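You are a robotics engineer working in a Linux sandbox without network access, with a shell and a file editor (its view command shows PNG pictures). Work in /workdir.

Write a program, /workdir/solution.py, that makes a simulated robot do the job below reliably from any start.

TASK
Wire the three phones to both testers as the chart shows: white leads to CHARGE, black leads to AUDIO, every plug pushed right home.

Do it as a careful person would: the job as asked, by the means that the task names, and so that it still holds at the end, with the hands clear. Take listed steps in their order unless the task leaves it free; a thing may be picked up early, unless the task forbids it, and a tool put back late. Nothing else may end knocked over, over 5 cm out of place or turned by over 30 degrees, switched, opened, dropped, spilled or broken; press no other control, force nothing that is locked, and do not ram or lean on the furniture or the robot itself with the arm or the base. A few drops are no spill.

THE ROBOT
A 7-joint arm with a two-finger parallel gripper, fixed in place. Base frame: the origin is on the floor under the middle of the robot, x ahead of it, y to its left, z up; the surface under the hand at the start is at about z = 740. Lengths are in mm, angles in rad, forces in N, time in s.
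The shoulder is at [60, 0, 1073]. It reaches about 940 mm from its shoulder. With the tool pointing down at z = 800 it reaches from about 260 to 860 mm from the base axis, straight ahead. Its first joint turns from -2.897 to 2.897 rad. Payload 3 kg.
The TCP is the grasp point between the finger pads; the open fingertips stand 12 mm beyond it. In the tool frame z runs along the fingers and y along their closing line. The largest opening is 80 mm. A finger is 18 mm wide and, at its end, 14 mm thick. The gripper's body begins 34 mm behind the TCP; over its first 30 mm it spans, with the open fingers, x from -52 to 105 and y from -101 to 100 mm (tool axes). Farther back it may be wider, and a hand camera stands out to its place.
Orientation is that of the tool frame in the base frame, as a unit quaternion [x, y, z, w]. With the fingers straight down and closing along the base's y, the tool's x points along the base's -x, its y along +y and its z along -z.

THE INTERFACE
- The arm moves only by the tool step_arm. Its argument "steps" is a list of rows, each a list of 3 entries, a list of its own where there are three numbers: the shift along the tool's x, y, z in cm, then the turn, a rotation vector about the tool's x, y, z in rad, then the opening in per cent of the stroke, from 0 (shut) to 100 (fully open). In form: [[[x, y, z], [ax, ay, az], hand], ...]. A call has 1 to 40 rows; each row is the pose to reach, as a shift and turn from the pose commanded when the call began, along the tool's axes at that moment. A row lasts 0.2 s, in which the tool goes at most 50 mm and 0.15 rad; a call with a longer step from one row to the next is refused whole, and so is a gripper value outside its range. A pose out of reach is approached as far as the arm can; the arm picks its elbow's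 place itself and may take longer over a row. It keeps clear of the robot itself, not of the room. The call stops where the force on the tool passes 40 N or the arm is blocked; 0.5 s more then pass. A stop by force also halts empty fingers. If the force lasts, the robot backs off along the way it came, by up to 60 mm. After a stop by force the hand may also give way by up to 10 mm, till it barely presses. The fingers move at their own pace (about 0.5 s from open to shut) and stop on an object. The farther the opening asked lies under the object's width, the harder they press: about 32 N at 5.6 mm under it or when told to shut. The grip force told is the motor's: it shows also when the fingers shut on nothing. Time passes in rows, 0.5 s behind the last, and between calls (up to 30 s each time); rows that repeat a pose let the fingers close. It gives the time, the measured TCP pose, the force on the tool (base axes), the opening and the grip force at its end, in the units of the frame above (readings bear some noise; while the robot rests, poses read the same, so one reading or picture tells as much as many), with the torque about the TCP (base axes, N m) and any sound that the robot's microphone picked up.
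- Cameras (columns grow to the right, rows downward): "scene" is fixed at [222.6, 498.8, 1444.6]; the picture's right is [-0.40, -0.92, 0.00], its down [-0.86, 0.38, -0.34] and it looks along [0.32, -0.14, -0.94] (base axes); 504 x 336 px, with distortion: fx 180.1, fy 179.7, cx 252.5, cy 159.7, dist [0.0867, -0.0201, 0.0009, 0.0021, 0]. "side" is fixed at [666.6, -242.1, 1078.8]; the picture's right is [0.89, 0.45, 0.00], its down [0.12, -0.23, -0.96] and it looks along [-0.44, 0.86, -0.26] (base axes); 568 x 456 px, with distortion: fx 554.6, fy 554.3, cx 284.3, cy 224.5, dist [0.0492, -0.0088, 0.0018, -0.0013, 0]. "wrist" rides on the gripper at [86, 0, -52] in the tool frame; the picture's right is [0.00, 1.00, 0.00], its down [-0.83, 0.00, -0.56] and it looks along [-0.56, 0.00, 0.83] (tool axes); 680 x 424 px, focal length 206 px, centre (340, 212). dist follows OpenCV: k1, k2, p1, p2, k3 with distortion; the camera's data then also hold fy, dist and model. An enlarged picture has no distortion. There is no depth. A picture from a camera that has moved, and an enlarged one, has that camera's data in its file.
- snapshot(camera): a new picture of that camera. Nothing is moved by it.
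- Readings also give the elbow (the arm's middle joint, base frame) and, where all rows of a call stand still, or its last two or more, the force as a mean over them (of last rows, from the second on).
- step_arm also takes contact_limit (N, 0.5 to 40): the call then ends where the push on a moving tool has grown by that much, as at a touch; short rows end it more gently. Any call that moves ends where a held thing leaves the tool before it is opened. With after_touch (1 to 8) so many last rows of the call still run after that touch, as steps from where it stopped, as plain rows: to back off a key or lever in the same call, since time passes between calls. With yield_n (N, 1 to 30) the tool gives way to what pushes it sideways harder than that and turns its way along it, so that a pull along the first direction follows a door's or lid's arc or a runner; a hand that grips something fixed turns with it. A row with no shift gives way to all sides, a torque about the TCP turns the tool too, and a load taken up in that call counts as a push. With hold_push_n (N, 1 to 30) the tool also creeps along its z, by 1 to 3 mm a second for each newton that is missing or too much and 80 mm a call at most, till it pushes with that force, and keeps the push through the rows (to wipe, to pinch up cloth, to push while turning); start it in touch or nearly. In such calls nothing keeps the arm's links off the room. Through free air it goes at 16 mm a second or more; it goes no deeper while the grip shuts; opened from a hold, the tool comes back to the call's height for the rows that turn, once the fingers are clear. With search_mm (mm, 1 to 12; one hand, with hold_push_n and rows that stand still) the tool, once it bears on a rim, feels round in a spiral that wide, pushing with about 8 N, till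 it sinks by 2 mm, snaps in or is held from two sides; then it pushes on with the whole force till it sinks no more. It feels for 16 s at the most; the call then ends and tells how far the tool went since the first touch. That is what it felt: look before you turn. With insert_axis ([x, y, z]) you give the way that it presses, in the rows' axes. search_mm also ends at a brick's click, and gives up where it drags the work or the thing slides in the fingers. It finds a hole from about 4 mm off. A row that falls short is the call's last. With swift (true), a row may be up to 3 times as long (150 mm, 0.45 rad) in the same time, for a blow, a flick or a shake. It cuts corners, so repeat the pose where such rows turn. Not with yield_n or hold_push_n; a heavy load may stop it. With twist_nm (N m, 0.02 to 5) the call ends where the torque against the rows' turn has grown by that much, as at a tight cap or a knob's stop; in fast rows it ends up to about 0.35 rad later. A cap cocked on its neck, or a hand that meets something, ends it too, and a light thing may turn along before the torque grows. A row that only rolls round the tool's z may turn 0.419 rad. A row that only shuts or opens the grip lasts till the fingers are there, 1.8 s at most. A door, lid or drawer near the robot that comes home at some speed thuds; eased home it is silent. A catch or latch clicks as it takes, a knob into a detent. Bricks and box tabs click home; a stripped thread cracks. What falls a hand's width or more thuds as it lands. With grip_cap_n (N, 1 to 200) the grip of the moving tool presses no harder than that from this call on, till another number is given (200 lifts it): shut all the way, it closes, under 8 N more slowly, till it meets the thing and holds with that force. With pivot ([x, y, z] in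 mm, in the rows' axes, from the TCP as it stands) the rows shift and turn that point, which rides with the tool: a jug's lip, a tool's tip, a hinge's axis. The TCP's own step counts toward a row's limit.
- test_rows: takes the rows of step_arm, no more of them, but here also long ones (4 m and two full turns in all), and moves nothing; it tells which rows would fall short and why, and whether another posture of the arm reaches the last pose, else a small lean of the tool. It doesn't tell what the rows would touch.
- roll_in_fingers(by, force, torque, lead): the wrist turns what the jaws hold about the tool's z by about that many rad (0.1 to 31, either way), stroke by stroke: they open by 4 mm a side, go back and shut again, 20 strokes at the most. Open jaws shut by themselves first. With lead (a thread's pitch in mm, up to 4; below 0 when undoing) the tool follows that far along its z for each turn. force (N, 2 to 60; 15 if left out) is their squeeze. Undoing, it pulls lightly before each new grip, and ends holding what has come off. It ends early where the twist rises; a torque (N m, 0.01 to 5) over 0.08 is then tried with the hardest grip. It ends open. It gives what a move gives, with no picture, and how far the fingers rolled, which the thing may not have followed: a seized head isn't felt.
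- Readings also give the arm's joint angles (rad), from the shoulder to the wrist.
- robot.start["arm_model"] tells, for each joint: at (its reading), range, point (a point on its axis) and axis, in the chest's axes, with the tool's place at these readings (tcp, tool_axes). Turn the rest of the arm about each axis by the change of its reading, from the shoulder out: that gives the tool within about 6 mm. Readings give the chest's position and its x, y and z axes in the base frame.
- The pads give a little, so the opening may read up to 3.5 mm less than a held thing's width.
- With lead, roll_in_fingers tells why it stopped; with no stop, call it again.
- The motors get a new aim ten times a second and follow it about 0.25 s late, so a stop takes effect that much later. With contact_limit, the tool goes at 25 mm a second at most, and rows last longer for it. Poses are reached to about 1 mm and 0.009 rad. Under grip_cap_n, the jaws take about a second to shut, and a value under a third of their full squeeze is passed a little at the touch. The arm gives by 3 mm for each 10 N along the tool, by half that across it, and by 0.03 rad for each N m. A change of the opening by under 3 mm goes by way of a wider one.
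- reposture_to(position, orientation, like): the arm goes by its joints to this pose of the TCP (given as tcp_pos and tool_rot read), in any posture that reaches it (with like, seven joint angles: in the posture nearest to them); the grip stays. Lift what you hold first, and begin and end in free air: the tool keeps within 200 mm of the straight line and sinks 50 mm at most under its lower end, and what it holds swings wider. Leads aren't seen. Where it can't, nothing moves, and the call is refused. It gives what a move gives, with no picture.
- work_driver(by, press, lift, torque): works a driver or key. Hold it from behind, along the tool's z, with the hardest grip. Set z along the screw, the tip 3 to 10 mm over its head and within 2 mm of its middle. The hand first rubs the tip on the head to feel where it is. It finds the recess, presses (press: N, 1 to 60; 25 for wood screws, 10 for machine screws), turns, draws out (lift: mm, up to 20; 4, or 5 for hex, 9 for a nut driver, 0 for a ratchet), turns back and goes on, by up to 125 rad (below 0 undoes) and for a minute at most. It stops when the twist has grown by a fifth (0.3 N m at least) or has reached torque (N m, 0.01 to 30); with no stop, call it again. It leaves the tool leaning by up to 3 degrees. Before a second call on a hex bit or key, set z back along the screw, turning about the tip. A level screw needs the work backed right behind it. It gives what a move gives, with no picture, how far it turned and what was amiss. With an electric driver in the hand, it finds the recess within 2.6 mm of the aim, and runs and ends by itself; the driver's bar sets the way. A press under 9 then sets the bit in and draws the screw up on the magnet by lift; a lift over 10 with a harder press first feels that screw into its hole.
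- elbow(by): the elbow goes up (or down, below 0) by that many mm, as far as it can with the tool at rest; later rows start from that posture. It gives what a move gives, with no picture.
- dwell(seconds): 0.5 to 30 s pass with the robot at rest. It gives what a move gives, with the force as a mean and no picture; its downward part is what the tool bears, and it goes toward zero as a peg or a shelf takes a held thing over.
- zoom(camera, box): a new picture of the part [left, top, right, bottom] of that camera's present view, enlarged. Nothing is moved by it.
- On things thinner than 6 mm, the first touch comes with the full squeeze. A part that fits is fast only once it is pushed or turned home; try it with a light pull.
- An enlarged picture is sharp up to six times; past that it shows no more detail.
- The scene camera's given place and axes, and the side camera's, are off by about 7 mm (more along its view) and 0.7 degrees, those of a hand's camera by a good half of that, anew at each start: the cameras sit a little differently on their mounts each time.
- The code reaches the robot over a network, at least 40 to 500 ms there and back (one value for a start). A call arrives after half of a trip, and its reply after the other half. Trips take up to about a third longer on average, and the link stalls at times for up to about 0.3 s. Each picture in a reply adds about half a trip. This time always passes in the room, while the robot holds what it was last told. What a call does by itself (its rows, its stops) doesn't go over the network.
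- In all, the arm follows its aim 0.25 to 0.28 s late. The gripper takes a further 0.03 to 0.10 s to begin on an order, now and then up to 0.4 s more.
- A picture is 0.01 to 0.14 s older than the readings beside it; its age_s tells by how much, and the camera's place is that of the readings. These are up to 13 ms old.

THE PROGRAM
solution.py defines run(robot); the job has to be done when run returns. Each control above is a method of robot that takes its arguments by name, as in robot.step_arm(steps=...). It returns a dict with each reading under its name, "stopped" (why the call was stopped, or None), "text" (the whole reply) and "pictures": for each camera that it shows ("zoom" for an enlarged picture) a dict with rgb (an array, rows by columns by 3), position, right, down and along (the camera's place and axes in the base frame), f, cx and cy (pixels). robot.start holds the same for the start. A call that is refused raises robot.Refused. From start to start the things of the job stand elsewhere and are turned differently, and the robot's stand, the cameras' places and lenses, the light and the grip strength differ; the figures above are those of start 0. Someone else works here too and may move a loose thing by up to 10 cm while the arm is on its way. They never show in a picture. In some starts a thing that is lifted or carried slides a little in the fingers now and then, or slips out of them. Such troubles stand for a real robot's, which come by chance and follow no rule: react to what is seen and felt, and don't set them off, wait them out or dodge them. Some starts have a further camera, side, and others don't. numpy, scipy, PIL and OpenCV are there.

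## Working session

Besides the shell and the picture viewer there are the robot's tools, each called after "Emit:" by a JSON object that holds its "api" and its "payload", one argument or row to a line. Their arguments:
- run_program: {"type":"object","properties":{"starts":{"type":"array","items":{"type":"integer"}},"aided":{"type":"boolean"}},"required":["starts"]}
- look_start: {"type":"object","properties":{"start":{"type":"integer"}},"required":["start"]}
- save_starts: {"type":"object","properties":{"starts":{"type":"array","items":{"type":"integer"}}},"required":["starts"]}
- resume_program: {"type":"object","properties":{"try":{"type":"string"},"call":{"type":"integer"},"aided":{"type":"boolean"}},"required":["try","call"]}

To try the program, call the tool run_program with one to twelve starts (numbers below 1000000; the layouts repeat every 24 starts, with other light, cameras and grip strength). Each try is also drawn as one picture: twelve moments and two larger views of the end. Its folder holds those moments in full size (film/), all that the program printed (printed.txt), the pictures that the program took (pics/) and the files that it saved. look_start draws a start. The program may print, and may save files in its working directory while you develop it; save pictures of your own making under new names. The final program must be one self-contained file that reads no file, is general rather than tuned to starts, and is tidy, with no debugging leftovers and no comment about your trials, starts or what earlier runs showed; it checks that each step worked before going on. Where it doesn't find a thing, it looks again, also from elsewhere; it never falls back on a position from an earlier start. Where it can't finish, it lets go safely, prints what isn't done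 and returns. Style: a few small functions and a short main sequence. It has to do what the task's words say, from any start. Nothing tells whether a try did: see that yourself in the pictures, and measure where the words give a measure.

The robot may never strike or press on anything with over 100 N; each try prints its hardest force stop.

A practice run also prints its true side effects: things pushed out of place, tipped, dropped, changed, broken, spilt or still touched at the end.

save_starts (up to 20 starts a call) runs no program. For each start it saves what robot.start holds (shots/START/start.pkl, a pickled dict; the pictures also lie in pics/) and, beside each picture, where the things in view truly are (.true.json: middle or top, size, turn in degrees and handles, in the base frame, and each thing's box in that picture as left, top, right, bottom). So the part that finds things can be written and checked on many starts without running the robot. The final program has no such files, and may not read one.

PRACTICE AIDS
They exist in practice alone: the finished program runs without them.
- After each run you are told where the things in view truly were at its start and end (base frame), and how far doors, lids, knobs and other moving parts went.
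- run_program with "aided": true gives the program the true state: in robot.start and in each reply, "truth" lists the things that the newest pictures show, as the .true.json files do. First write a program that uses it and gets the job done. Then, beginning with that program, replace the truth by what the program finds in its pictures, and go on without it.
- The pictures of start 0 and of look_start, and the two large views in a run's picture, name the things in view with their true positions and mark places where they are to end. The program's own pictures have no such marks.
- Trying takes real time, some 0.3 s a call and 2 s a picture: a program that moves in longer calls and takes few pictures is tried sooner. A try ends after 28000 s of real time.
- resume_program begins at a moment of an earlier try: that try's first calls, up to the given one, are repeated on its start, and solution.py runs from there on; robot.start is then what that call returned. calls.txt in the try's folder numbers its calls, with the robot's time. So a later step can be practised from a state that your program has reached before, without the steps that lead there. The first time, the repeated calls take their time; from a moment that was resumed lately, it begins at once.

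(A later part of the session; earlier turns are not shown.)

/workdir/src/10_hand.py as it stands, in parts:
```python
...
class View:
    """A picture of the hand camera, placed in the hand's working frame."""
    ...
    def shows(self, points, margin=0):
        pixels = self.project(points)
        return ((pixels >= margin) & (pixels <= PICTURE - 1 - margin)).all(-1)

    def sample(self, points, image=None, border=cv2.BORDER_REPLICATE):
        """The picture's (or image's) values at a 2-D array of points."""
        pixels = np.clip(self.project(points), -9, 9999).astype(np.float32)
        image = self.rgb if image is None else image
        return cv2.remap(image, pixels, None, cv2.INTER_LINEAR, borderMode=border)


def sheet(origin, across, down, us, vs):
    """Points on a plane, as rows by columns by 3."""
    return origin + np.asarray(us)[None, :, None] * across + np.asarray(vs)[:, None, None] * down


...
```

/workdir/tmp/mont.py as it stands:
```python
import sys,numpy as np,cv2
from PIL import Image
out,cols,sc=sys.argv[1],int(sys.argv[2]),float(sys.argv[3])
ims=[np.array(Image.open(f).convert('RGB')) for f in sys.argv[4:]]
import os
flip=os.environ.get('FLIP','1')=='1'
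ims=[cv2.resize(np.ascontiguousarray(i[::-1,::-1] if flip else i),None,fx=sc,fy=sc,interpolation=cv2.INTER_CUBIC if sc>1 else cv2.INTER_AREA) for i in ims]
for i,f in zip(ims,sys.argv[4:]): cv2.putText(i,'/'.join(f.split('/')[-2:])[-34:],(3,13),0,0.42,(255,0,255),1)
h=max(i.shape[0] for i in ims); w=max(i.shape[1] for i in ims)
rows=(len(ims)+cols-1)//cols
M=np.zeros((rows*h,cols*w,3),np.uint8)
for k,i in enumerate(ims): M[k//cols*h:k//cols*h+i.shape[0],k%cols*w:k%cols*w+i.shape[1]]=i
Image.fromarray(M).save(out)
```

Emit:
{"api": "run_program", "payload": {
  "starts": [5,13,14,15,16,17,18,19,20,21,22,23]
}}

```text
start 5: the program ran to its end; ended at 38 s after 31 calls; force stops 0; side effects: none; picture: runs/012_start5/film.png
truly, at the start (base frame, mm): white usb lead middle [84.0, 691.0, 742.0]; wide white plug middle [166.0, 787.0, 744.0], turned -50.0 degrees; slim white plug middle [193.0, 755.0, 743.0], turned -50.0 degrees; white usb lead middle [132.0, 601.0, 742.0]; wide white plug middle [238.0, 671.0, 744.0], turned -66.0 degrees; slim white plug middle [255.0, 633.0, 743.0], turned -66.0 degrees; white usb lead middle [212.0, 503.0, 742.0]; wide white plug middle [306.0, 588.0, 744.0], turned -58.0 degrees; slim white plug middle [329.0, 553.0, 743.0], turned -58.0 degrees; black audio lead middle [278.0, 459.0, 742.0]; black plug middle [372.0, 549.0, 744.0], turned -56.0 degrees; black plug middle [396.0, 515.0, 744.0], turned -56.0 degrees; black audio lead middle [339.0, 404.0, 742.0]; black plug middle [441.0, 485.0, 744.0], turned -61.0 degrees; black plug middle [461.0, 448.0, 744.0], turned -61.0 degrees; black audio lead middle [557.0, 389.0, 742.0]
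truly, at the end (base frame, mm): white usb lead middle [84.0, 691.0, 742.0]; wide white plug middle [166.0, 787.0, 744.0], turned -50.0 degrees; slim white plug middle [193.0, 755.0, 743.0], turned -50.0 degrees; white usb lead middle [132.0, 601.0, 742.0]; wide white plug middle [238.0, 671.0, 744.0], turned -66.0 degrees; slim white plug middle [255.0, 633.0, 743.0], turned -66.0 degrees; white usb lead middle [212.0, 503.0, 742.0]; wide white plug middle [306.0, 588.0, 744.0], turned -58.0 degrees; slim white plug middle [329.0, 553.0, 743.0], turned -58.0 degrees; black audio lead middle [278.0, 459.0, 742.0]; black plug middle [372.0, 549.0, 744.0], turned -56.0 degrees; black plug middle [396.0, 515.0, 744.0], turned -56.0 degrees; black audio lead middle [339.0, 404.0, 742.0]; black plug middle [441.0, 485.0, 744.0], turned -61.0 degrees; black plug middle [461.0, 448.0, 744.0], turned -61.0 degrees; black audio lead middle [557.0, 389.0, 742.0]
  [match_rig 1.2s] 0.37
  [match_rig 0.2s] 0.41
  [match_rig 0.3s] 0.89
fine [405.79 632.3  739.7 ] 44.98609738107078 [ 1.66  4.12 11.57] [ 0.16  0.22 -0.2 ] shoulder [-691.56 -202.76  333.3 ]
  [best_order 0.0s] 4.22
  [best_order 0.0s] 0.96
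  [best_order 0.0s] 0.98
[(166.0, 89.0), (230.0, 3.0), (198.0, -83.0), (-198.0, 62.0), (-230.0, -24.0), (-166.0, -110.0)]
real 67.68639063835144

start 13: the program ran to its end; ended at 36 s after 31 calls; force stops 0; side effects: none; picture: runs/012_start13/film.png
truly, at the start (base frame, mm): white usb lead middle [130.0, 531.0, 742.0]; wide white plug middle [192.0, 642.0, 744.0], turned -39.0 degrees; slim white plug middle [225.0, 616.0, 743.0], turned -39.0 degrees; white usb lead middle [185.0, 463.0, 742.0]; wide white plug middle [263.0, 563.0, 744.0], turned -48.0 degrees; slim white plug middle [292.0, 532.0, 743.0], turned -47.0 degrees; white usb lead middle [253.0, 432.0, 744.0]; wide white plug middle [356.0, 505.0, 744.0], turned -66.0 degrees; slim white plug middle [376.0, 469.0, 743.0], turned -62.0 degrees; black audio lead middle [294.0, 408.0, 742.0]; black plug middle [418.0, 448.0, 744.0], turned -80.0 degrees; black plug middle [423.0, 407.0, 744.0], turned -79.0 degrees; black audio lead middle [371.0, 269.0, 742.0]; black plug middle [454.0, 369.0, 744.0], turned -49.0 degrees; black plug middle [482.0, 337.0, 744.0], turned -49.0 degrees; black audio lead middle [488.0, 168.0, 742.0]
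truly, at the end (base frame, mm): white usb lead middle [130.0, 531.0, 742.0]; wide white plug middle [192.0, 642.0, 744.0], turned -39.0 degrees; slim white plug middle [225.0, 616.0, 743.0], turned -39.0 degrees; white usb lead middle [185.0, 463.0, 742.0]; wide white plug middle [263.0, 563.0, 744.0], turned -48.0 degrees; slim white plug middle [292.0, 532.0, 743.0], turned -47.0 degrees; white usb lead middle [253.0, 432.0, 744.0]; wide white plug middle [356.0, 505.0, 744.0], turned -66.0 degrees; slim white plug middle [376.0, 469.0, 743.0], turned -62.0 degrees; black audio lead middle [294.0, 408.0, 742.0]; black plug middle [418.0, 448.0, 744.0], turned -80.0 degrees; black plug middle [423.0, 407.0, 744.0], turned -79.0 degrees; black audio lead middle [371.0, 269.0, 742.0]; black plug middle [454.0, 369.0, 744.0], turned -49.0 degrees; black plug middle [482.0, 337.0, 744.0], turned -49.0 degrees; black audio lead middle [488.0, 168.0, 742.0]
  [match_rig 1.2s] 0.71
  [match_rig 0.1s] 0.8
  [match_rig 0.4s] 0.8
fine [441.28 526.9  740.36] 44.952426762323114 [6.53 1.84 1.45] [-0.    0.65 -0.08] shoulder [-642.09 -103.65  332.74]
  [best_order 0.0s] 4.93
  [best_order 0.0s] 0.87
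  [best_order 0.0s] 0.95
[(166.0, 89.0), (230.0, 3.0), (198.0, -83.0), (-198.0, 62.0), (-230.0, -24.0), (-166.0, -110.0)]
real 66.50273251533508

start 14: the program ran to its end; ended at 46 s after 31 calls; force stops 0; side effects: none; picture: runs/012_start14/film.png
truly, at the start (base frame, mm): white usb lead middle [57.0, 513.0, 743.0]; wide white plug middle [99.0, 635.0, 744.0], turned -28.0 degrees; slim white plug middle [132.0, 611.0, 743.0], turned -31.0 degrees; white usb lead middle [83.0, 508.0, 744.0]; wide white plug middle [178.0, 591.0, 744.0], turned -54.0 degrees; slim white plug middle [201.0, 556.0, 743.0], turned -58.0 degrees; white usb lead middle [188.0, 463.0, 742.0]; wide white plug middle [287.0, 543.0, 744.0], turned -60.0 degrees; slim white plug middle [308.0, 507.0, 743.0], turned -60.0 degrees; black audio lead middle [272.0, 368.0, 744.0]; black plug middle [341.0, 476.0, 744.0], turned -42.0 degrees; black plug middle [374.0, 450.0, 744.0], turned -45.0 degrees; black audio lead middle [276.0, 341.0, 743.0]; black plug middle [392.0, 394.0, 744.0], turned -77.0 degrees; black plug middle [407.0, 357.0, 744.0], turned -70.0 degrees; black audio lead middle [512.0, 307.0, 742.0]
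truly, at the end (base frame, mm): white usb lead middle [57.0, 513.0, 743.0]; wide white plug middle [99.0, 635.0, 744.0], turned -28.0 degrees; slim white plug middle [132.0, 611.0, 743.0], turned -31.0 degrees; white usb lead middle [83.0, 508.0, 744.0]; wide white plug middle [178.0, 591.0, 744.0], turned -54.0 degrees; slim white plug middle [201.0, 556.0, 743.0], turned -58.0 degrees; white usb lead middle [188.0, 463.0, 742.0]; wide white plug middle [287.0, 543.0, 744.0], turned -60.0 degrees; slim white plug middle [308.0, 507.0, 743.0], turned -60.0 degrees; black audio lead middle [272.0, 368.0, 744.0]; black plug middle [341.0, 476.0, 744.0], turned -42.0 degrees; black plug middle [374.0, 450.0, 744.0], turned -45.0 degrees; black audio lead middle [276.0, 341.0, 743.0]; black plug middle [392.0, 394.0, 744.0], turned -77.0 degrees; black plug middle [407.0, 357.0, 744.0], turned -70.0 degrees; black audio lead middle [512.0, 307.0, 742.0]
  [match_rig 1.5s] 0.38
  [match_rig 0.2s] 0.42
  [match_rig 0.4s] 0.89
fine [370.26 526.62 740.04] 45.0251270544027 [ 0.41 -2.99  6.05] [ 0.01 -0.19 -0.13] shoulder [-591.76 -152.66  332.96]
  [best_order 0.0s] 4.1
  [best_order 0.0s] 0.89
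  [best_order 0.0s] 0.99
[(166.0, 89.0), (230.0, 3.0), (198.0, -83.0), (-198.0, 62.0), (-230.0, -24.0), (-166.0, -110.0)]
real 71.66920590400696

start 15: the program ran to its end; ended at 40 s after 31 calls; force stops 0; side effects: none; picture: runs/012_start15/film.png
truly, at the start (base frame, mm): white usb lead middle [240.0, 559.0, 742.0]; wide white plug middle [312.0, 664.0, 744.0], turned -44.0 degrees; slim white plug middle [342.0, 634.0, 743.0], turned -44.0 degrees; white usb lead middle [280.0, 481.0, 742.0]; wide white plug middle [348.0, 587.0, 744.0], turned -42.0 degrees; slim white plug middle [380.0, 559.0, 743.0], turned -42.0 degrees; white usb lead middle [384.0, 405.0, 743.0]; wide white plug middle [418.0, 524.0, 744.0], turned -34.0 degrees; slim white plug middle [460.0, 509.0, 743.0], turned -27.0 degrees; black audio lead middle [357.0, 375.0, 743.0]; black plug middle [451.0, 437.0, 744.0], turned -87.0 degrees; black plug middle [496.0, 403.0, 744.0], turned -68.0 degrees; black audio lead middle [453.0, 302.0, 742.0]; black plug middle [540.0, 398.0, 744.0], turned -51.0 degrees; black plug middle [567.0, 366.0, 744.0], turned -51.0 degrees; black audio lead middle [560.0, 232.0, 742.0]
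truly, at the end (base frame, mm): white usb lead middle [240.0, 559.0, 742.0]; wide white plug middle [312.0, 664.0, 744.0], turned -44.0 degrees; slim white plug middle [342.0, 634.0, 743.0], turned -44.0 degrees; white usb lead middle [280.0, 481.0, 742.0]; wide white plug middle [348.0, 587.0, 744.0], turned -42.0 degrees; slim white plug middle [380.0, 559.0, 743.0], turned -42.0 degrees; white usb lead middle [384.0, 405.0, 743.0]; wide white plug middle [418.0, 524.0, 744.0], turned -34.0 degrees; slim white plug middle [460.0, 509.0, 743.0], turned -27.0 degrees; black audio lead middle [357.0, 375.0, 743.0]; black plug middle [451.0, 437.0, 744.0], turned -87.0 degrees; black plug middle [496.0, 403.0, 744.0], turned -68.0 degrees; black audio lead middle [453.0, 302.0, 742.0]; black plug middle [540.0, 398.0, 744.0], turned -51.0 degrees; black plug middle [567.0, 366.0, 744.0], turned -51.0 degrees; black audio lead middle [560.0, 232.0, 742.0]
  [match_rig 1.2s] 0.64
  [match_rig 0.1s] 0.7
  [match_rig 0.4s] 0.71
fine [511.99 526.71 740.62] 44.901348891651665 [-0.71  1.   -3.72] [-0.01 -0.06  0.1 ] shoulder [-691.88  -53.96  332.38]
  [best_order 0.0s] 5.02
  [best_order 0.0s] 0.93
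  [best_order 0.0s] 1.02
[(166.0, 89.0), (230.0, 3.0), (198.0, -83.0), (-198.0, 62.0), (-230.0, -24.0), (-166.0, -110.0)]
real 70.90960121154785

start 16: the program ran to its end; ended at 37 s after 31 calls; force stops 0; side effects: none; picture: runs/012_start16/film.png
truly, at the start (base frame, mm): white usb lead middle [431.0, 269.0, 740.0]; wide white plug middle [554.0, 299.0, 744.0], turned -86.0 degrees; slim white plug middle [557.0, 257.0, 743.0], turned -86.0 degrees; white usb lead middle [554.0, 280.0, 743.0]; wide white plug middle [680.0, 273.0, 744.0], turned -105.0 degrees; slim white plug middle [669.0, 233.0, 743.0], turned -105.0 degrees; white usb lead middle [562.0, 196.0, 742.0]; wide white plug middle [688.0, 196.0, 744.0], turned -100.0 degrees; slim white plug middle [682.0, 154.0, 743.0], turned -100.0 degrees; black audio lead middle [506.0, 68.0, 742.0]; black plug middle [636.0, 74.0, 744.0], turned -97.0 degrees; black plug middle [631.0, 32.0, 744.0], turned -97.0 degrees; black audio lead middle [565.0, -42.0, 742.0]; black plug middle [687.0, 3.0, 744.0], turned -79.0 degrees; black plug middle [695.0, -39.0, 744.0], turned -79.0 degrees; black audio lead middle [552.0, -189.0, 742.0]
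truly, at the end (base frame, mm): white usb lead middle [431.0, 269.0, 740.0]; wide white plug middle [554.0, 299.0, 744.0], turned -86.0 degrees; slim white plug middle [557.0, 257.0, 743.0], turned -86.0 degrees; white usb lead middle [554.0, 280.0, 743.0]; wide white plug middle [680.0, 273.0, 744.0], turned -105.0 degrees; slim white plug middle [669.0, 233.0, 743.0], turned -105.0 degrees; white usb lead middle [562.0, 196.0, 742.0]; wide white plug middle [688.0, 196.0, 744.0], turned -100.0 degrees; slim white plug middle [682.0, 154.0, 743.0], turned -100.0 degrees; black audio lead middle [506.0, 68.0, 742.0]; black plug middle [636.0, 74.0, 744.0], turned -97.0 degrees; black plug middle [631.0, 32.0, 744.0], turned -97.0 degrees; black audio lead middle [565.0, -42.0, 742.0]; black plug middle [687.0, 3.0, 744.0], turned -79.0 degrees; black plug middle [695.0, -39.0, 744.0], turned -79.0 degrees; black audio lead middle [552.0, -189.0, 742.0]
  [match_rig 1.5s] 0.65
  [match_rig 0.2s] 0.86
  [match_rig 0.4s] 0.79
fine [734.8  109.88 740.54] -0.020580060113295027 [ 3.37  1.47 -0.11] [-0.02  0.27  0.05] shoulder [-674.66 -110.02  332.56]
  [best_order 0.0s] 3.43
  [best_order 0.0s] 0.89
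  [best_order 0.0s] 0.94
[(166.0, 89.0), (230.0, 3.0), (198.0, -83.0), (-198.0, 62.0), (-230.0, -24.0), (-166.0, -110.0)]
real 63.084325551986694

start 17: the program ran to its end; ended at 43 s after 31 calls; force stops 0; side effects: none; picture: runs/012_start17/film.png
truly, at the start (base frame, mm): white usb lead middle [151.0, 565.0, 742.0]; wide white plug middle [223.0, 670.0, 744.0], turned -44.0 degrees; slim white plug middle [253.0, 641.0, 743.0], turned -44.0 degrees; white usb lead middle [221.0, 480.0, 743.0]; wide white plug middle [295.0, 584.0, 744.0], turned -46.0 degrees; slim white plug middle [324.0, 554.0, 743.0], turned -46.0 degrees; white usb lead middle [252.0, 546.0, 742.0]; wide white plug middle [344.0, 638.0, 744.0], turned -54.0 degrees; slim white plug middle [364.0, 600.0, 743.0], turned -53.0 degrees; black audio lead middle [322.0, 432.0, 742.0]; black plug middle [431.0, 503.0, 744.0], turned -66.0 degrees; black plug middle [448.0, 465.0, 744.0], turned -66.0 degrees; black audio lead middle [348.0, 337.0, 742.0]; black plug middle [456.0, 409.0, 744.0], turned -65.0 degrees; black plug middle [473.0, 371.0, 744.0], turned -65.0 degrees; black audio lead middle [523.0, 264.0, 742.0]
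truly, at the end (base frame, mm): white usb lead middle [151.0, 565.0, 742.0]; wide white plug middle [223.0, 670.0, 744.0], turned -44.0 degrees; slim white plug middle [253.0, 641.0, 743.0], turned -44.0 degrees; white usb lead middle [221.0, 480.0, 743.0]; wide white plug middle [295.0, 584.0, 744.0], turned -46.0 degrees; slim white plug middle [324.0, 554.0, 743.0], turned -46.0 degrees; white usb lead middle [252.0, 546.0, 742.0]; wide white plug middle [344.0, 638.0, 744.0], turned -54.0 degrees; slim white plug middle [364.0, 600.0, 743.0], turned -53.0 degrees; black audio lead middle [322.0, 432.0, 742.0]; black plug middle [431.0, 503.0, 744.0], turned -66.0 degrees; black plug middle [448.0, 465.0, 744.0], turned -66.0 degrees; black audio lead middle [348.0, 337.0, 742.0]; black plug middle [456.0, 409.0, 744.0], turned -65.0 degrees; black plug middle [473.0, 371.0, 744.0], turned -65.0 degrees; black audio lead middle [523.0, 264.0, 742.0]
  [match_rig 1.6s] 0.7
  [match_rig 0.1s] 0.78
  [match_rig 0.5s] 0.88
fine [476.16 562.54 739.71] 45.042604492805985 [1.05 2.44 5.01] [-0.   -0.29 -0.06] shoulder [-692.19 -102.92  333.19]
  [best_order 0.0s] 4.46
  [best_order 0.0s] 0.89
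  [best_order 0.0s] 0.97
[(166.0, 89.0), (230.0, 3.0), (198.0, -83.0), (-198.0, 62.0), (-230.0, -24.0), (-166.0, -110.0)]
real 67.26218891143799

start 18: the program crashed; ended at 79 s after 40 calls; force stops 0; side effects: none; picture: runs/012_start18/film.png
truly, at the start (base frame, mm): white usb lead middle [153.0, 640.0, 742.0]; wide white plug middle [249.0, 724.0, 744.0], turned -59.0 degrees; slim white plug middle [271.0, 688.0, 743.0], turned -59.0 degrees; white usb lead middle [245.0, 475.0, 742.0]; wide white plug middle [328.0, 570.0, 744.0], turned -51.0 degrees; slim white plug middle [355.0, 538.0, 743.0], turned -51.0 degrees; white usb lead middle [299.0, 369.0, 742.0]; wide white plug middle [357.0, 482.0, 744.0], turned -37.0 degrees; slim white plug middle [391.0, 457.0, 743.0], turned -37.0 degrees; black audio lead middle [361.0, 339.0, 742.0]; black plug middle [442.0, 440.0, 744.0], turned -48.0 degrees; black plug middle [470.0, 409.0, 744.0], turned -48.0 degrees; black audio lead middle [410.0, 250.0, 742.0]; black plug middle [473.0, 365.0, 744.0], turned -38.0 degrees; black plug middle [506.0, 338.0, 744.0], turned -39.0 degrees; black audio lead middle [418.0, 174.0, 743.0]
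truly, at the end (base frame, mm): white usb lead middle [153.0, 640.0, 742.0]; wide white plug middle [249.0, 724.0, 744.0], turned -59.0 degrees; slim white plug middle [271.0, 688.0, 743.0], turned -59.0 degrees; white usb lead middle [245.0, 475.0, 742.0]; wide white plug middle [328.0, 570.0, 744.0], turned -51.0 degrees; slim white plug middle [355.0, 538.0, 743.0], turned -51.0 degrees; white usb lead middle [299.0, 369.0, 742.0]; wide white plug middle [357.0, 482.0, 744.0], turned -37.0 degrees; slim white plug middle [391.0, 457.0, 743.0], turned -37.0 degrees; black audio lead middle [361.0, 339.0, 742.0]; black plug middle [442.0, 440.0, 744.0], turned -48.0 degrees; black plug middle [470.0, 409.0, 744.0], turned -48.0 degrees; black audio lead middle [410.0, 250.0, 742.0]; black plug middle [473.0, 365.0, 744.0], turned -38.0 degrees; black plug middle [506.0, 338.0, 744.0], turned -39.0 degrees; black audio lead middle [418.0, 174.0, 743.0]
  [match_rig 1.2s] 0.35
  [match_rig 0.1s] 0.44
  [match_rig 0.4s] 0.54
Traceback (most recent call last):
  File "solution.py", line 393, in run
    views = calibrate(hand); print('fine', hand.origin, np.degrees(np.arctan2(hand.axes[1,0],hand.axes[0,0])), hand.mount[:3], np.degrees(hand.mount[3:]), 'shoulder', hand.shoulder)
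  File "solution.py", line 321, in calibrate
    raise Trouble("the sockets could not be measured")
<run_path>.Trouble: the sockets could not be measured

start 19: the program ran to its end; ended at 44 s after 31 calls; force stops 0; side effects: none; picture: runs/012_start19/film.png
truly, at the start (base frame, mm): white usb lead middle [126.0, 503.0, 742.0]; wide white plug middle [159.0, 626.0, 744.0], turned -25.0 degrees; slim white plug middle [197.0, 609.0, 743.0], turned -25.0 degrees; white usb lead middle [192.0, 451.0, 743.0]; wide white plug middle [230.0, 567.0, 744.0], turned -33.0 degrees; slim white plug middle [267.0, 556.0, 743.0], turned -30.0 degrees; white usb lead middle [217.0, 399.0, 743.0]; wide white plug middle [312.0, 484.0, 744.0], turned -56.0 degrees; slim white plug middle [334.0, 449.0, 743.0], turned -58.0 degrees; black audio lead middle [287.0, 271.0, 743.0]; black plug middle [356.0, 387.0, 744.0], turned -33.0 degrees; black plug middle [368.0, 363.0, 744.0], turned -36.0 degrees; black audio lead middle [331.0, 258.0, 743.0]; black plug middle [432.0, 337.0, 744.0], turned -55.0 degrees; black plug middle [453.0, 307.0, 744.0], turned -64.0 degrees; black audio lead middle [425.0, 172.0, 742.0]
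truly, at the end (base frame, mm): white usb lead middle [126.0, 503.0, 742.0]; wide white plug middle [159.0, 626.0, 744.0], turned -25.0 degrees; slim white plug middle [197.0, 609.0, 743.0], turned -25.0 degrees; white usb lead middle [192.0, 451.0, 743.0]; wide white plug middle [230.0, 567.0, 744.0], turned -33.0 degrees; slim white plug middle [267.0, 556.0, 743.0], turned -30.0 degrees; white usb lead middle [217.0, 399.0, 743.0]; wide white plug middle [312.0, 484.0, 744.0], turned -56.0 degrees; slim white plug middle [334.0, 449.0, 743.0], turned -58.0 degrees; black audio lead middle [287.0, 271.0, 743.0]; black plug middle [356.0, 387.0, 744.0], turned -33.0 degrees; black plug middle [368.0, 363.0, 744.0], turned -36.0 degrees; black audio lead middle [331.0, 258.0, 743.0]; black plug middle [432.0, 337.0, 744.0], turned -55.0 degrees; black plug middle [453.0, 307.0, 744.0], turned -64.0 degrees; black audio lead middle [425.0, 172.0, 742.0]
  [match_rig 1.5s] 0.66
  [match_rig 0.1s] 0.76
  [match_rig 0.4s] 0.7
fine [406.08 491.83 740.45] 45.00527292124279 [ 6.3  -3.37 -3.6 ] [-0.6  -0.14  0.36] shoulder [-592.43 -103.07  332.65]
  [best_order 0.0s] 3.65
  [best_order 0.0s] 0.92
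  [best_order 0.0s] 0.98
[(166.0, 89.0), (230.0, 3.0), (198.0, -83.0), (-198.0, 62.0), (-230.0, -24.0), (-166.0, -110.0)]
real 71.40513873100281

start 20: the program ran to its end; ended at 41 s after 31 calls; force stops 0; side effects: none; picture: runs/012_start20/film.png
truly, at the start (base frame, mm): white usb lead middle [106.0, 570.0, 743.0]; wide white plug middle [135.0, 695.0, 744.0], turned -19.0 degrees; slim white plug middle [173.0, 676.0, 743.0], turned -24.0 degrees; white usb lead middle [156.0, 511.0, 743.0]; wide white plug middle [235.0, 599.0, 744.0], turned -55.0 degrees; slim white plug middle [273.0, 577.0, 743.0], turned -50.0 degrees; white usb lead middle [201.0, 440.0, 742.0]; wide white plug middle [284.0, 536.0, 744.0], turned -51.0 degrees; slim white plug middle [311.0, 504.0, 743.0], turned -51.0 degrees; black audio lead middle [280.0, 398.0, 742.0]; black plug middle [364.0, 498.0, 744.0], turned -49.0 degrees; black plug middle [391.0, 466.0, 744.0], turned -49.0 degrees; black audio lead middle [345.0, 351.0, 742.0]; black plug middle [423.0, 456.0, 744.0], turned -46.0 degrees; black plug middle [452.0, 426.0, 744.0], turned -46.0 degrees; black audio lead middle [355.0, 255.0, 742.0]
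truly, at the end (base frame, mm): white usb lead middle [106.0, 570.0, 743.0]; wide white plug middle [135.0, 695.0, 744.0], turned -19.0 degrees; slim white plug middle [173.0, 676.0, 743.0], turned -24.0 degrees; white usb lead middle [156.0, 511.0, 743.0]; wide white plug middle [235.0, 599.0, 744.0], turned -55.0 degrees; slim white plug middle [273.0, 577.0, 743.0], turned -50.0 degrees; white usb lead middle [201.0, 440.0, 742.0]; wide white plug middle [284.0, 536.0, 744.0], turned -51.0 degrees; slim white plug middle [311.0, 504.0, 743.0], turned -51.0 degrees; black audio lead middle [280.0, 398.0, 742.0]; black plug middle [364.0, 498.0, 744.0], turned -49.0 degrees; black plug middle [391.0, 466.0, 744.0], turned -49.0 degrees; black audio lead middle [345.0, 351.0, 742.0]; black plug middle [423.0, 456.0, 744.0], turned -46.0 degrees; black plug middle [452.0, 426.0, 744.0], turned -46.0 degrees; black audio lead middle [355.0, 255.0, 742.0]
  [match_rig 1.3s] 0.56
  [match_rig 0.1s] 0.68
  [match_rig 0.3s] 0.65
fine [406.3  561.38 738.87] 44.99226127282648 [-1.95  1.31 -5.83] [ 0.15 -0.34  0.1 ] shoulder [-641.95 -152.17  334.23]
  [best_order 0.0s] 4.14
  [best_order 0.0s] 0.86
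  [best_order 0.0s] 1.01
[(166.0, 89.0), (230.0, 3.0), (198.0, -83.0), (-198.0, 62.0), (-230.0, -24.0), (-166.0, -110.0)]
real 69.46928071975708

start 21: the program ran to its end; ended at 45 s after 31 calls; force stops 0; side effects: none; picture: runs/012_start21/film.png
truly, at the start (base frame, mm): white usb lead middle [72.0, 630.0, 742.0]; wide white plug middle [120.0, 748.0, 744.0], turned -32.0 degrees; slim white plug middle [156.0, 726.0, 743.0], turned -32.0 degrees; white usb lead middle [108.0, 571.0, 742.0]; wide white plug middle [176.0, 678.0, 744.0], turned -42.0 degrees; slim white plug middle [207.0, 650.0, 743.0], turned -42.0 degrees; white usb lead middle [175.0, 537.0, 742.0]; wide white plug middle [248.0, 640.0, 744.0], turned -45.0 degrees; slim white plug middle [278.0, 611.0, 743.0], turned -45.0 degrees; black audio lead middle [238.0, 474.0, 744.0]; black plug middle [298.0, 587.0, 744.0], turned -37.0 degrees; black plug middle [331.0, 562.0, 744.0], turned -37.0 degrees; black audio lead middle [192.0, 429.0, 742.0]; black plug middle [288.0, 517.0, 744.0], turned -57.0 degrees; black plug middle [311.0, 481.0, 744.0], turned -57.0 degrees; black audio lead middle [464.0, 302.0, 742.0]
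truly, at the end (base frame, mm): white usb lead middle [72.0, 630.0, 742.0]; wide white plug middle [120.0, 748.0, 744.0], turned -32.0 degrees; slim white plug middle [156.0, 726.0, 743.0], turned -32.0 degrees; white usb lead middle [108.0, 571.0, 742.0]; wide white plug middle [176.0, 678.0, 744.0], turned -42.0 degrees; slim white plug middle [207.0, 650.0, 743.0], turned -42.0 degrees; white usb lead middle [175.0, 537.0, 742.0]; wide white plug middle [248.0, 640.0, 744.0], turned -45.0 degrees; slim white plug middle [278.0, 611.0, 743.0], turned -45.0 degrees; black audio lead middle [238.0, 474.0, 744.0]; black plug middle [298.0, 587.0, 744.0], turned -37.0 degrees; black plug middle [331.0, 562.0, 744.0], turned -37.0 degrees; black audio lead middle [192.0, 429.0, 742.0]; black plug middle [288.0, 517.0, 744.0], turned -57.0 degrees; black plug middle [311.0, 481.0, 744.0], turned -57.0 degrees; black audio lead middle [464.0, 302.0, 742.0]
  [match_rig 1.6s] 0.76
  [match_rig 0.1s] 0.81
  [match_rig 0.6s] 0.88
fine [335.1  633.13 740.76] 44.99784131042782 [ 1.88 -1.45 -1.29] [ 0.07  0.12 -0.12] shoulder [-642.35 -253.33  332.34]
  [best_order 0.0s] 3.26
  [best_order 0.0s] 0.92
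  [best_order 0.0s] 1.03
[(166.0, 89.0), (230.0, 3.0), (198.0, -83.0), (-198.0, 62.0), (-230.0, -24.0), (-166.0, -110.0)]
real 73.66078543663025

start 22: the program ran to its end; ended at 70 s after 31 calls; force stops 0; side effects: none; picture: runs/012_start22/film.png
truly, at the start (base frame, mm): white usb lead middle [746.0, -158.0, 742.0]; white usb lead middle [565.0, -96.0, 742.0]; wide white plug middle [645.0, -195.0, 744.0], turned -151.0 degrees; slim white plug middle [609.0, -216.0, 743.0], turned -151.0 degrees; white usb lead middle [486.0, -195.0, 742.0]; wide white plug middle [584.0, -276.0, 744.0], turned -139.0 degrees; slim white plug middle [552.0, -304.0, 743.0], turned -139.0 degrees; black audio lead middle [395.0, -278.0, 742.0]; black plug middle [509.0, -343.0, 744.0], turned -127.0 degrees; black plug middle [487.0, -366.0, 744.0], turned -130.0 degrees; black audio lead middle [372.0, -304.0, 753.0]; black plug middle [455.0, -407.0, 744.0], turned -136.0 degrees; black plug middle [426.0, -414.0, 744.0], turned -137.0 degrees; black audio lead middle [331.0, -475.0, 742.0]; black plug middle [412.0, -577.0, 744.0], turned -150.0 degrees; black plug middle [376.0, -597.0, 744.0], turned -150.0 degrees
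truly, at the end (base frame, mm): white usb lead middle [746.0, -158.0, 742.0]; white usb lead middle [565.0, -96.0, 742.0]; wide white plug middle [645.0, -195.0, 744.0], turned -151.0 degrees; slim white plug middle [609.0, -216.0, 743.0], turned -151.0 degrees; white usb lead middle [486.0, -195.0, 742.0]; wide white plug middle [584.0, -276.0, 744.0], turned -139.0 degrees; slim white plug middle [552.0, -304.0, 743.0], turned -139.0 degrees; black audio lead middle [395.0, -278.0, 742.0]; black plug middle [509.0, -343.0, 744.0], turned -127.0 degrees; black plug middle [487.0, -366.0, 744.0], turned -130.0 degrees; black audio lead middle [372.0, -304.0, 753.0]; black plug middle [455.0, -407.0, 744.0], turned -136.0 degrees; black plug middle [426.0, -414.0, 744.0], turned -137.0 degrees; black audio lead middle [331.0, -475.0, 742.0]; black plug middle [412.0, -577.0, 744.0], turned -150.0 degrees; black plug middle [376.0, -597.0, 744.0], turned -150.0 degrees
  [match_rig 1.4s] 0.68
  [match_rig 0.2s] 0.74
  [match_rig 0.4s] 0.69
fine [ 597.47 -371.24  740.39] -45.01614703362217 [-0.21  4.39  0.37] [-0.15  0.21 -0.18] shoulder [-642.73 -117.65  332.61]
  [best_order 0.0s] 4.35
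  [best_order 0.0s] 0.9
  [best_order 0.0s] 0.98
[(166.0, 89.0), (230.0, 3.0), (198.0, -83.0), (-198.0, 62.0), (-230.0, -24.0), (-166.0, -110.0)]
real 97.96438336372375

start 23: the program ran to its end; ended at 45 s after 31 calls; force stops 0; side effects: none; picture: runs/012_start23/film.png
truly, at the start (base frame, mm): white usb lead middle [-39.0, 654.0, 742.0]; wide white plug middle [24.0, 764.0, 744.0], turned -40.0 degrees; slim white plug middle [57.0, 737.0, 743.0], turned -40.0 degrees; white usb lead middle [109.0, 603.0, 743.0]; wide white plug middle [125.0, 729.0, 744.0], turned -18.0 degrees; slim white plug middle [166.0, 717.0, 743.0], turned -17.0 degrees; white usb lead middle [74.0, 613.0, 743.0]; wide white plug middle [192.0, 677.0, 744.0], turned -60.0 degrees; slim white plug middle [193.0, 619.0, 743.0], turned -74.0 degrees; black audio lead middle [180.0, 510.0, 742.0]; black plug middle [260.0, 612.0, 744.0], turned -47.0 degrees; black plug middle [288.0, 582.0, 744.0], turned -47.0 degrees; black audio lead middle [235.0, 401.0, 742.0]; black plug middle [298.0, 516.0, 744.0], turned -38.0 degrees; black plug middle [331.0, 490.0, 744.0], turned -38.0 degrees; black audio lead middle [494.0, 391.0, 742.0]
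truly, at the end (base frame, mm): white usb lead middle [-39.0, 654.0, 742.0]; wide white plug middle [24.0, 764.0, 744.0], turned -40.0 degrees; slim white plug middle [57.0, 737.0, 743.0], turned -40.0 degrees; white usb lead middle [109.0, 603.0, 743.0]; wide white plug middle [125.0, 729.0, 744.0], turned -18.0 degrees; slim white plug middle [166.0, 717.0, 743.0], turned -17.0 degrees; white usb lead middle [74.0, 613.0, 743.0]; wide white plug middle [192.0, 677.0, 744.0], turned -60.0 degrees; slim white plug middle [193.0, 619.0, 743.0], turned -74.0 degrees; black audio lead middle [180.0, 510.0, 742.0]; black plug middle [260.0, 612.0, 744.0], turned -47.0 degrees; black plug middle [288.0, 582.0, 744.0], turned -47.0 degrees; black audio lead middle [235.0, 401.0, 742.0]; black plug middle [298.0, 516.0, 744.0], turned -38.0 degrees; black plug middle [331.0, 490.0, 744.0], turned -38.0 degrees; black audio lead middle [494.0, 391.0, 742.0]
  [match_rig 1.6s] 0.58
  [match_rig 0.1s] 0.67
  [match_rig 0.4s] 0.64
fine [300.48 667.68 739.83] 44.98932310776415 [-1.21 -1.42 -1.75] [-0.5   0.34 -0.15] shoulder [-642.25 -302.2   333.17]
  [best_order 0.0s] 2.34
  [best_order 0.0s] 0.82
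  [best_order 0.0s] 1.0
[(166.0, 89.0), (230.0, 3.0), (198.0, -83.0), (-198.0, 62.0), (-230.0, -24.0), (-166.0, -110.0)]
real 69.7644510269165
```

```bash
cd /workdir; cut -c1-110 runs/012_start22/calls.txt | head -34; cat runs/012_start18/pics/005_wrist.json | head -c 600; python tmp/mont.py tmp/a.png 4 0.7 runs/012_start18/pics/00[1-6]_wrist.png $(ls runs/012_start18/pics/*zoom.png | head -6)
```

```text
1 3.3 s step_arm
2 3.7 s snapshot
3 7.6 s step_arm
4 8.1 s snapshot
5 11.6 s step_arm
6 12.1 s zoom
7 15.1 s step_arm
8 15.6 s zoom
9 19.2 s step_arm
10 19.7 s zoom
11 23.3 s step_arm
12 23.8 s zoom
13 27.4 s step_arm
14 27.8 s zoom
15 30.9 s step_arm
16 31.4 s zoom
17 54.9 s step_arm
18 55.4 s zoom
19 58.7 s step_arm
20 59.2 s zoom
21 60.0 s zoom
22 60.7 s zoom
23 61.5 s zoom
24 62.4 s zoom
25 65.3 s step_arm
26 65.7 s zoom
27 66.5 s zoom
28 67.3 s zoom
29 68.1 s zoom
30 68.9 s zoom
31 69.6 s snapshot
{"position": [354.3, 243.1, 1006.8], "right": [-0.6939, 0.72, -0.0028], "down": [0.4462, 0.4331, 0.7831], "along": [0.5651, 0.5422, -0.6219], "f": 205.9, "cx": 340.0, "cy": 212.0, "age_s": 0.039}
```

View /workdir/tmp/a.png

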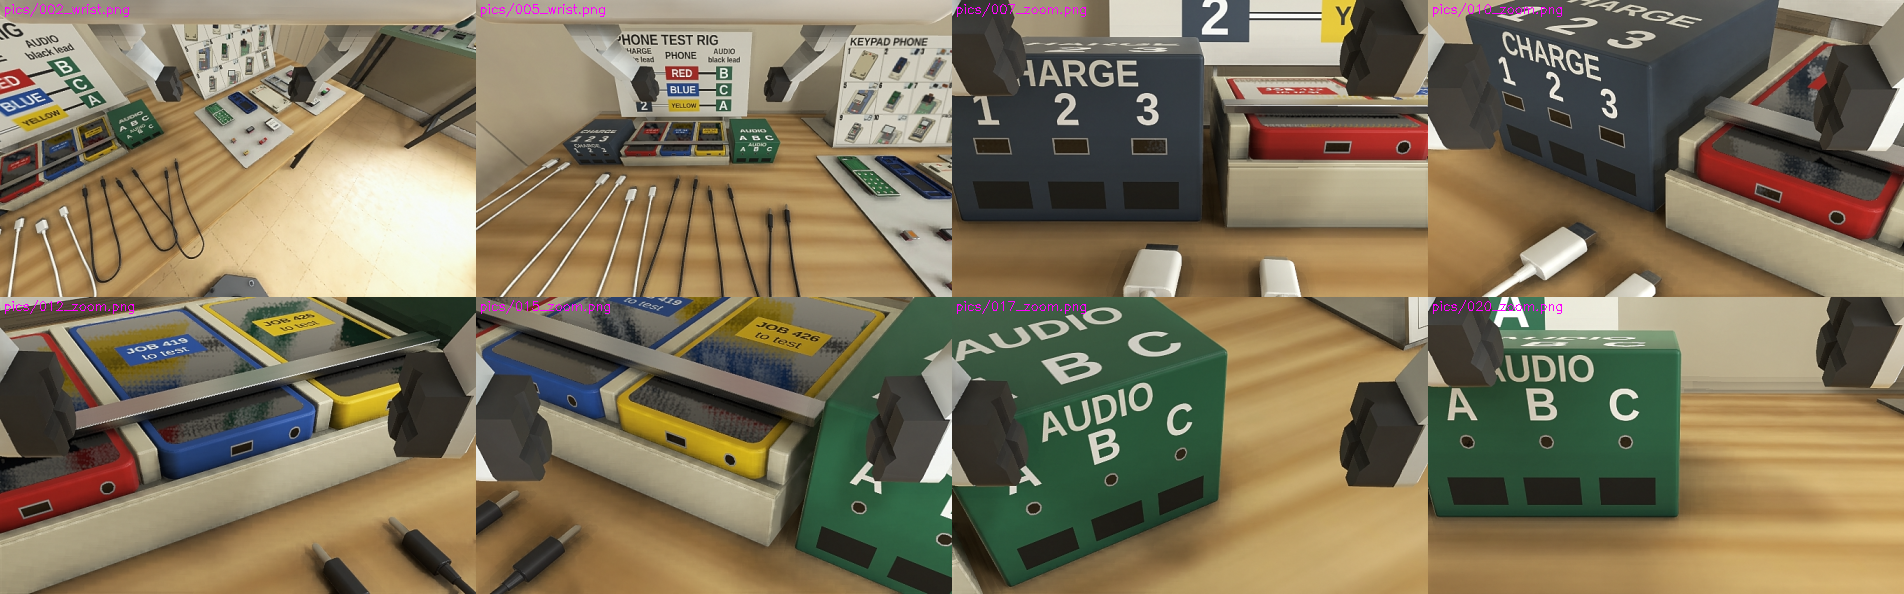

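View /workdir/runs/012_start22/film.png

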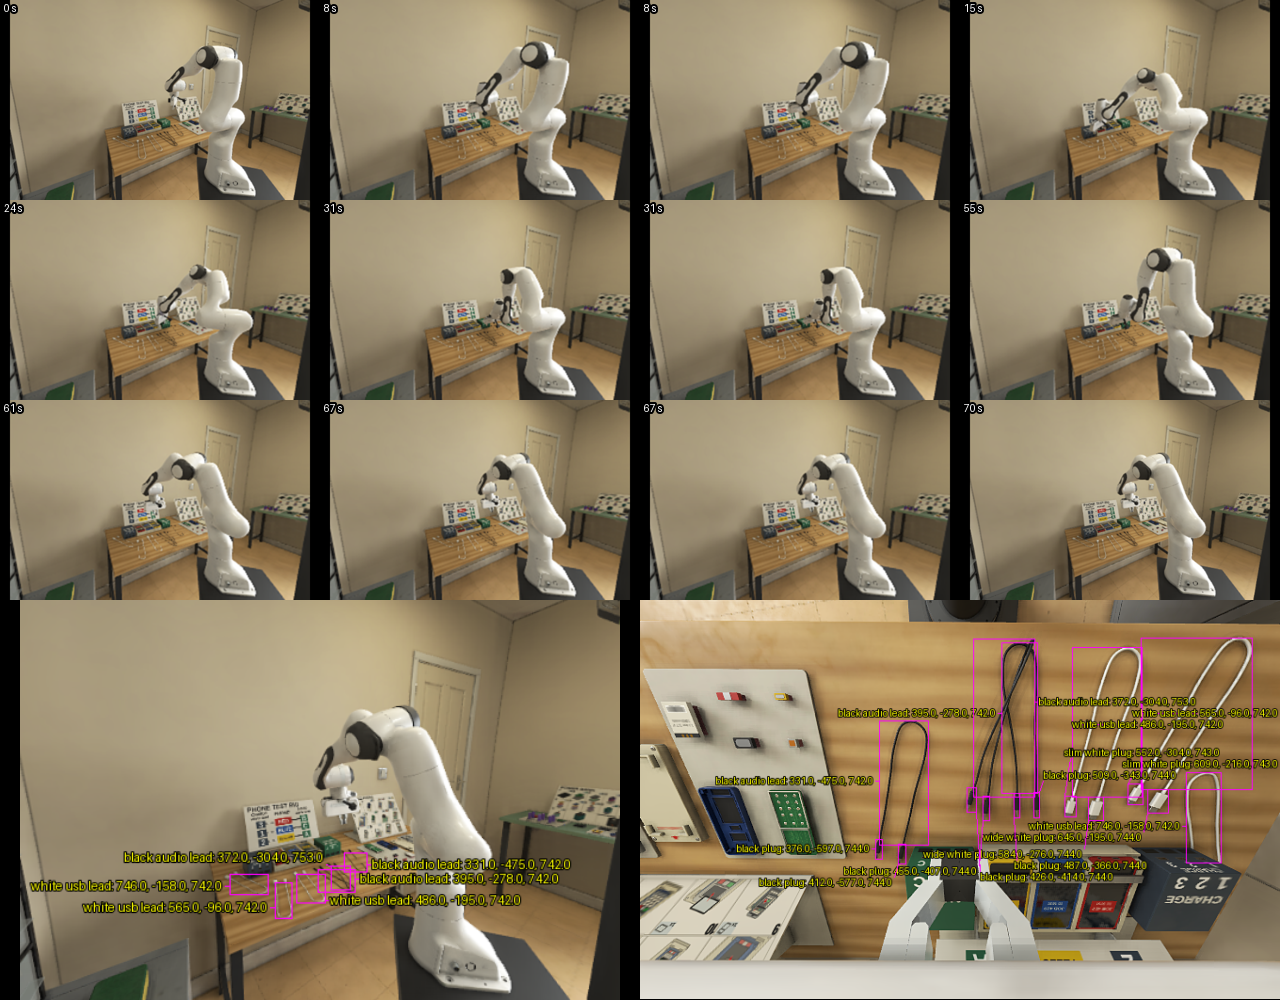

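```bash
cd /workdir; cat > tmp/lib.py <<'E'
import sys,pickle,glob,os,numpy as np,cv2,time
from PIL import Image
sys.path.insert(0,'/workdir')
import types
S=types.ModuleType('S'); sys.modules['S']=S
for f in sorted(glob.glob('/workdir/src/[0-9]*.py')): exec(compile(open(f).read(),f,'exec'),S.__dict__)
np.set_printoptions(precision=2, suppress=True, linewidth=170)
def load(name):
    d=pickle.load(open(name+'.pkl','rb')); v=S.View.__new__(S.View)
    v.rgb=np.array(Image.open(name+'.png').convert('RGB')); v.picture=d['picture']; v.f=d['picture']['f']; v.centre=np.array([d['picture']['cx'],d['picture']['cy']]); v.eye=d['eye']; v.axes=d['axes']; v.extra=d
    return v
def gathered():
    out={}
    for d in sorted(glob.glob('/workdir/runs/01[123]_start*')):
        if os.path.exists(d+'/s_r4.pkl'): out[int(d.split('start')[1])]=d
    return dict(sorted(out.items()))
def up(im): return np.ascontiguousarray(im[::-1,::-1])
def tile(ims,cols,out,sc=1):
    ims=[cv2.resize(i,None,fx=sc,fy=sc,interpolation=cv2.INTER_AREA if sc<1 else cv2.INTER_CUBIC) for i in ims]
    h=max(i.shape[0] for i in ims); w=max(i.shape[1] for i in ims); rows=(len(ims)+cols-1)//cols
    M=np.zeros((rows*h,cols*w,3),np.uint8)
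    for k,i in enumerate(ims): M[k//cols*h:k//cols*h+i.shape[0],k%cols*w:k%cols*w+i.shape[1]]=i if i.ndim==3 else i[...,None]
    Image.fromarray(M).save(out)
E
cat > tmp/mos.py <<'E'
from lib import *
ims=[]
for s,d in gathered().items():
    vs=[load(f'{d}/s_c{i}') for i in range(5)]
    P=S.sheet(4*S.Z,S.Y,S.X,np.arange(-430,431),np.arange(-360,140))
    im=np.zeros(P.shape,np.uint8)
    for v in vs[::-1]:
        m=v.shows(P); im[m]=v.sample(P)[m]
    im=up(im); cv2.putText(im,str(s),(5,40),0,1.4,(255,0,255),3); ims.append(im)
tile(ims,4,'/workdir/tmp/a.png',0.56)
E
python tmp/mos.py
```

```text
(no output)
```

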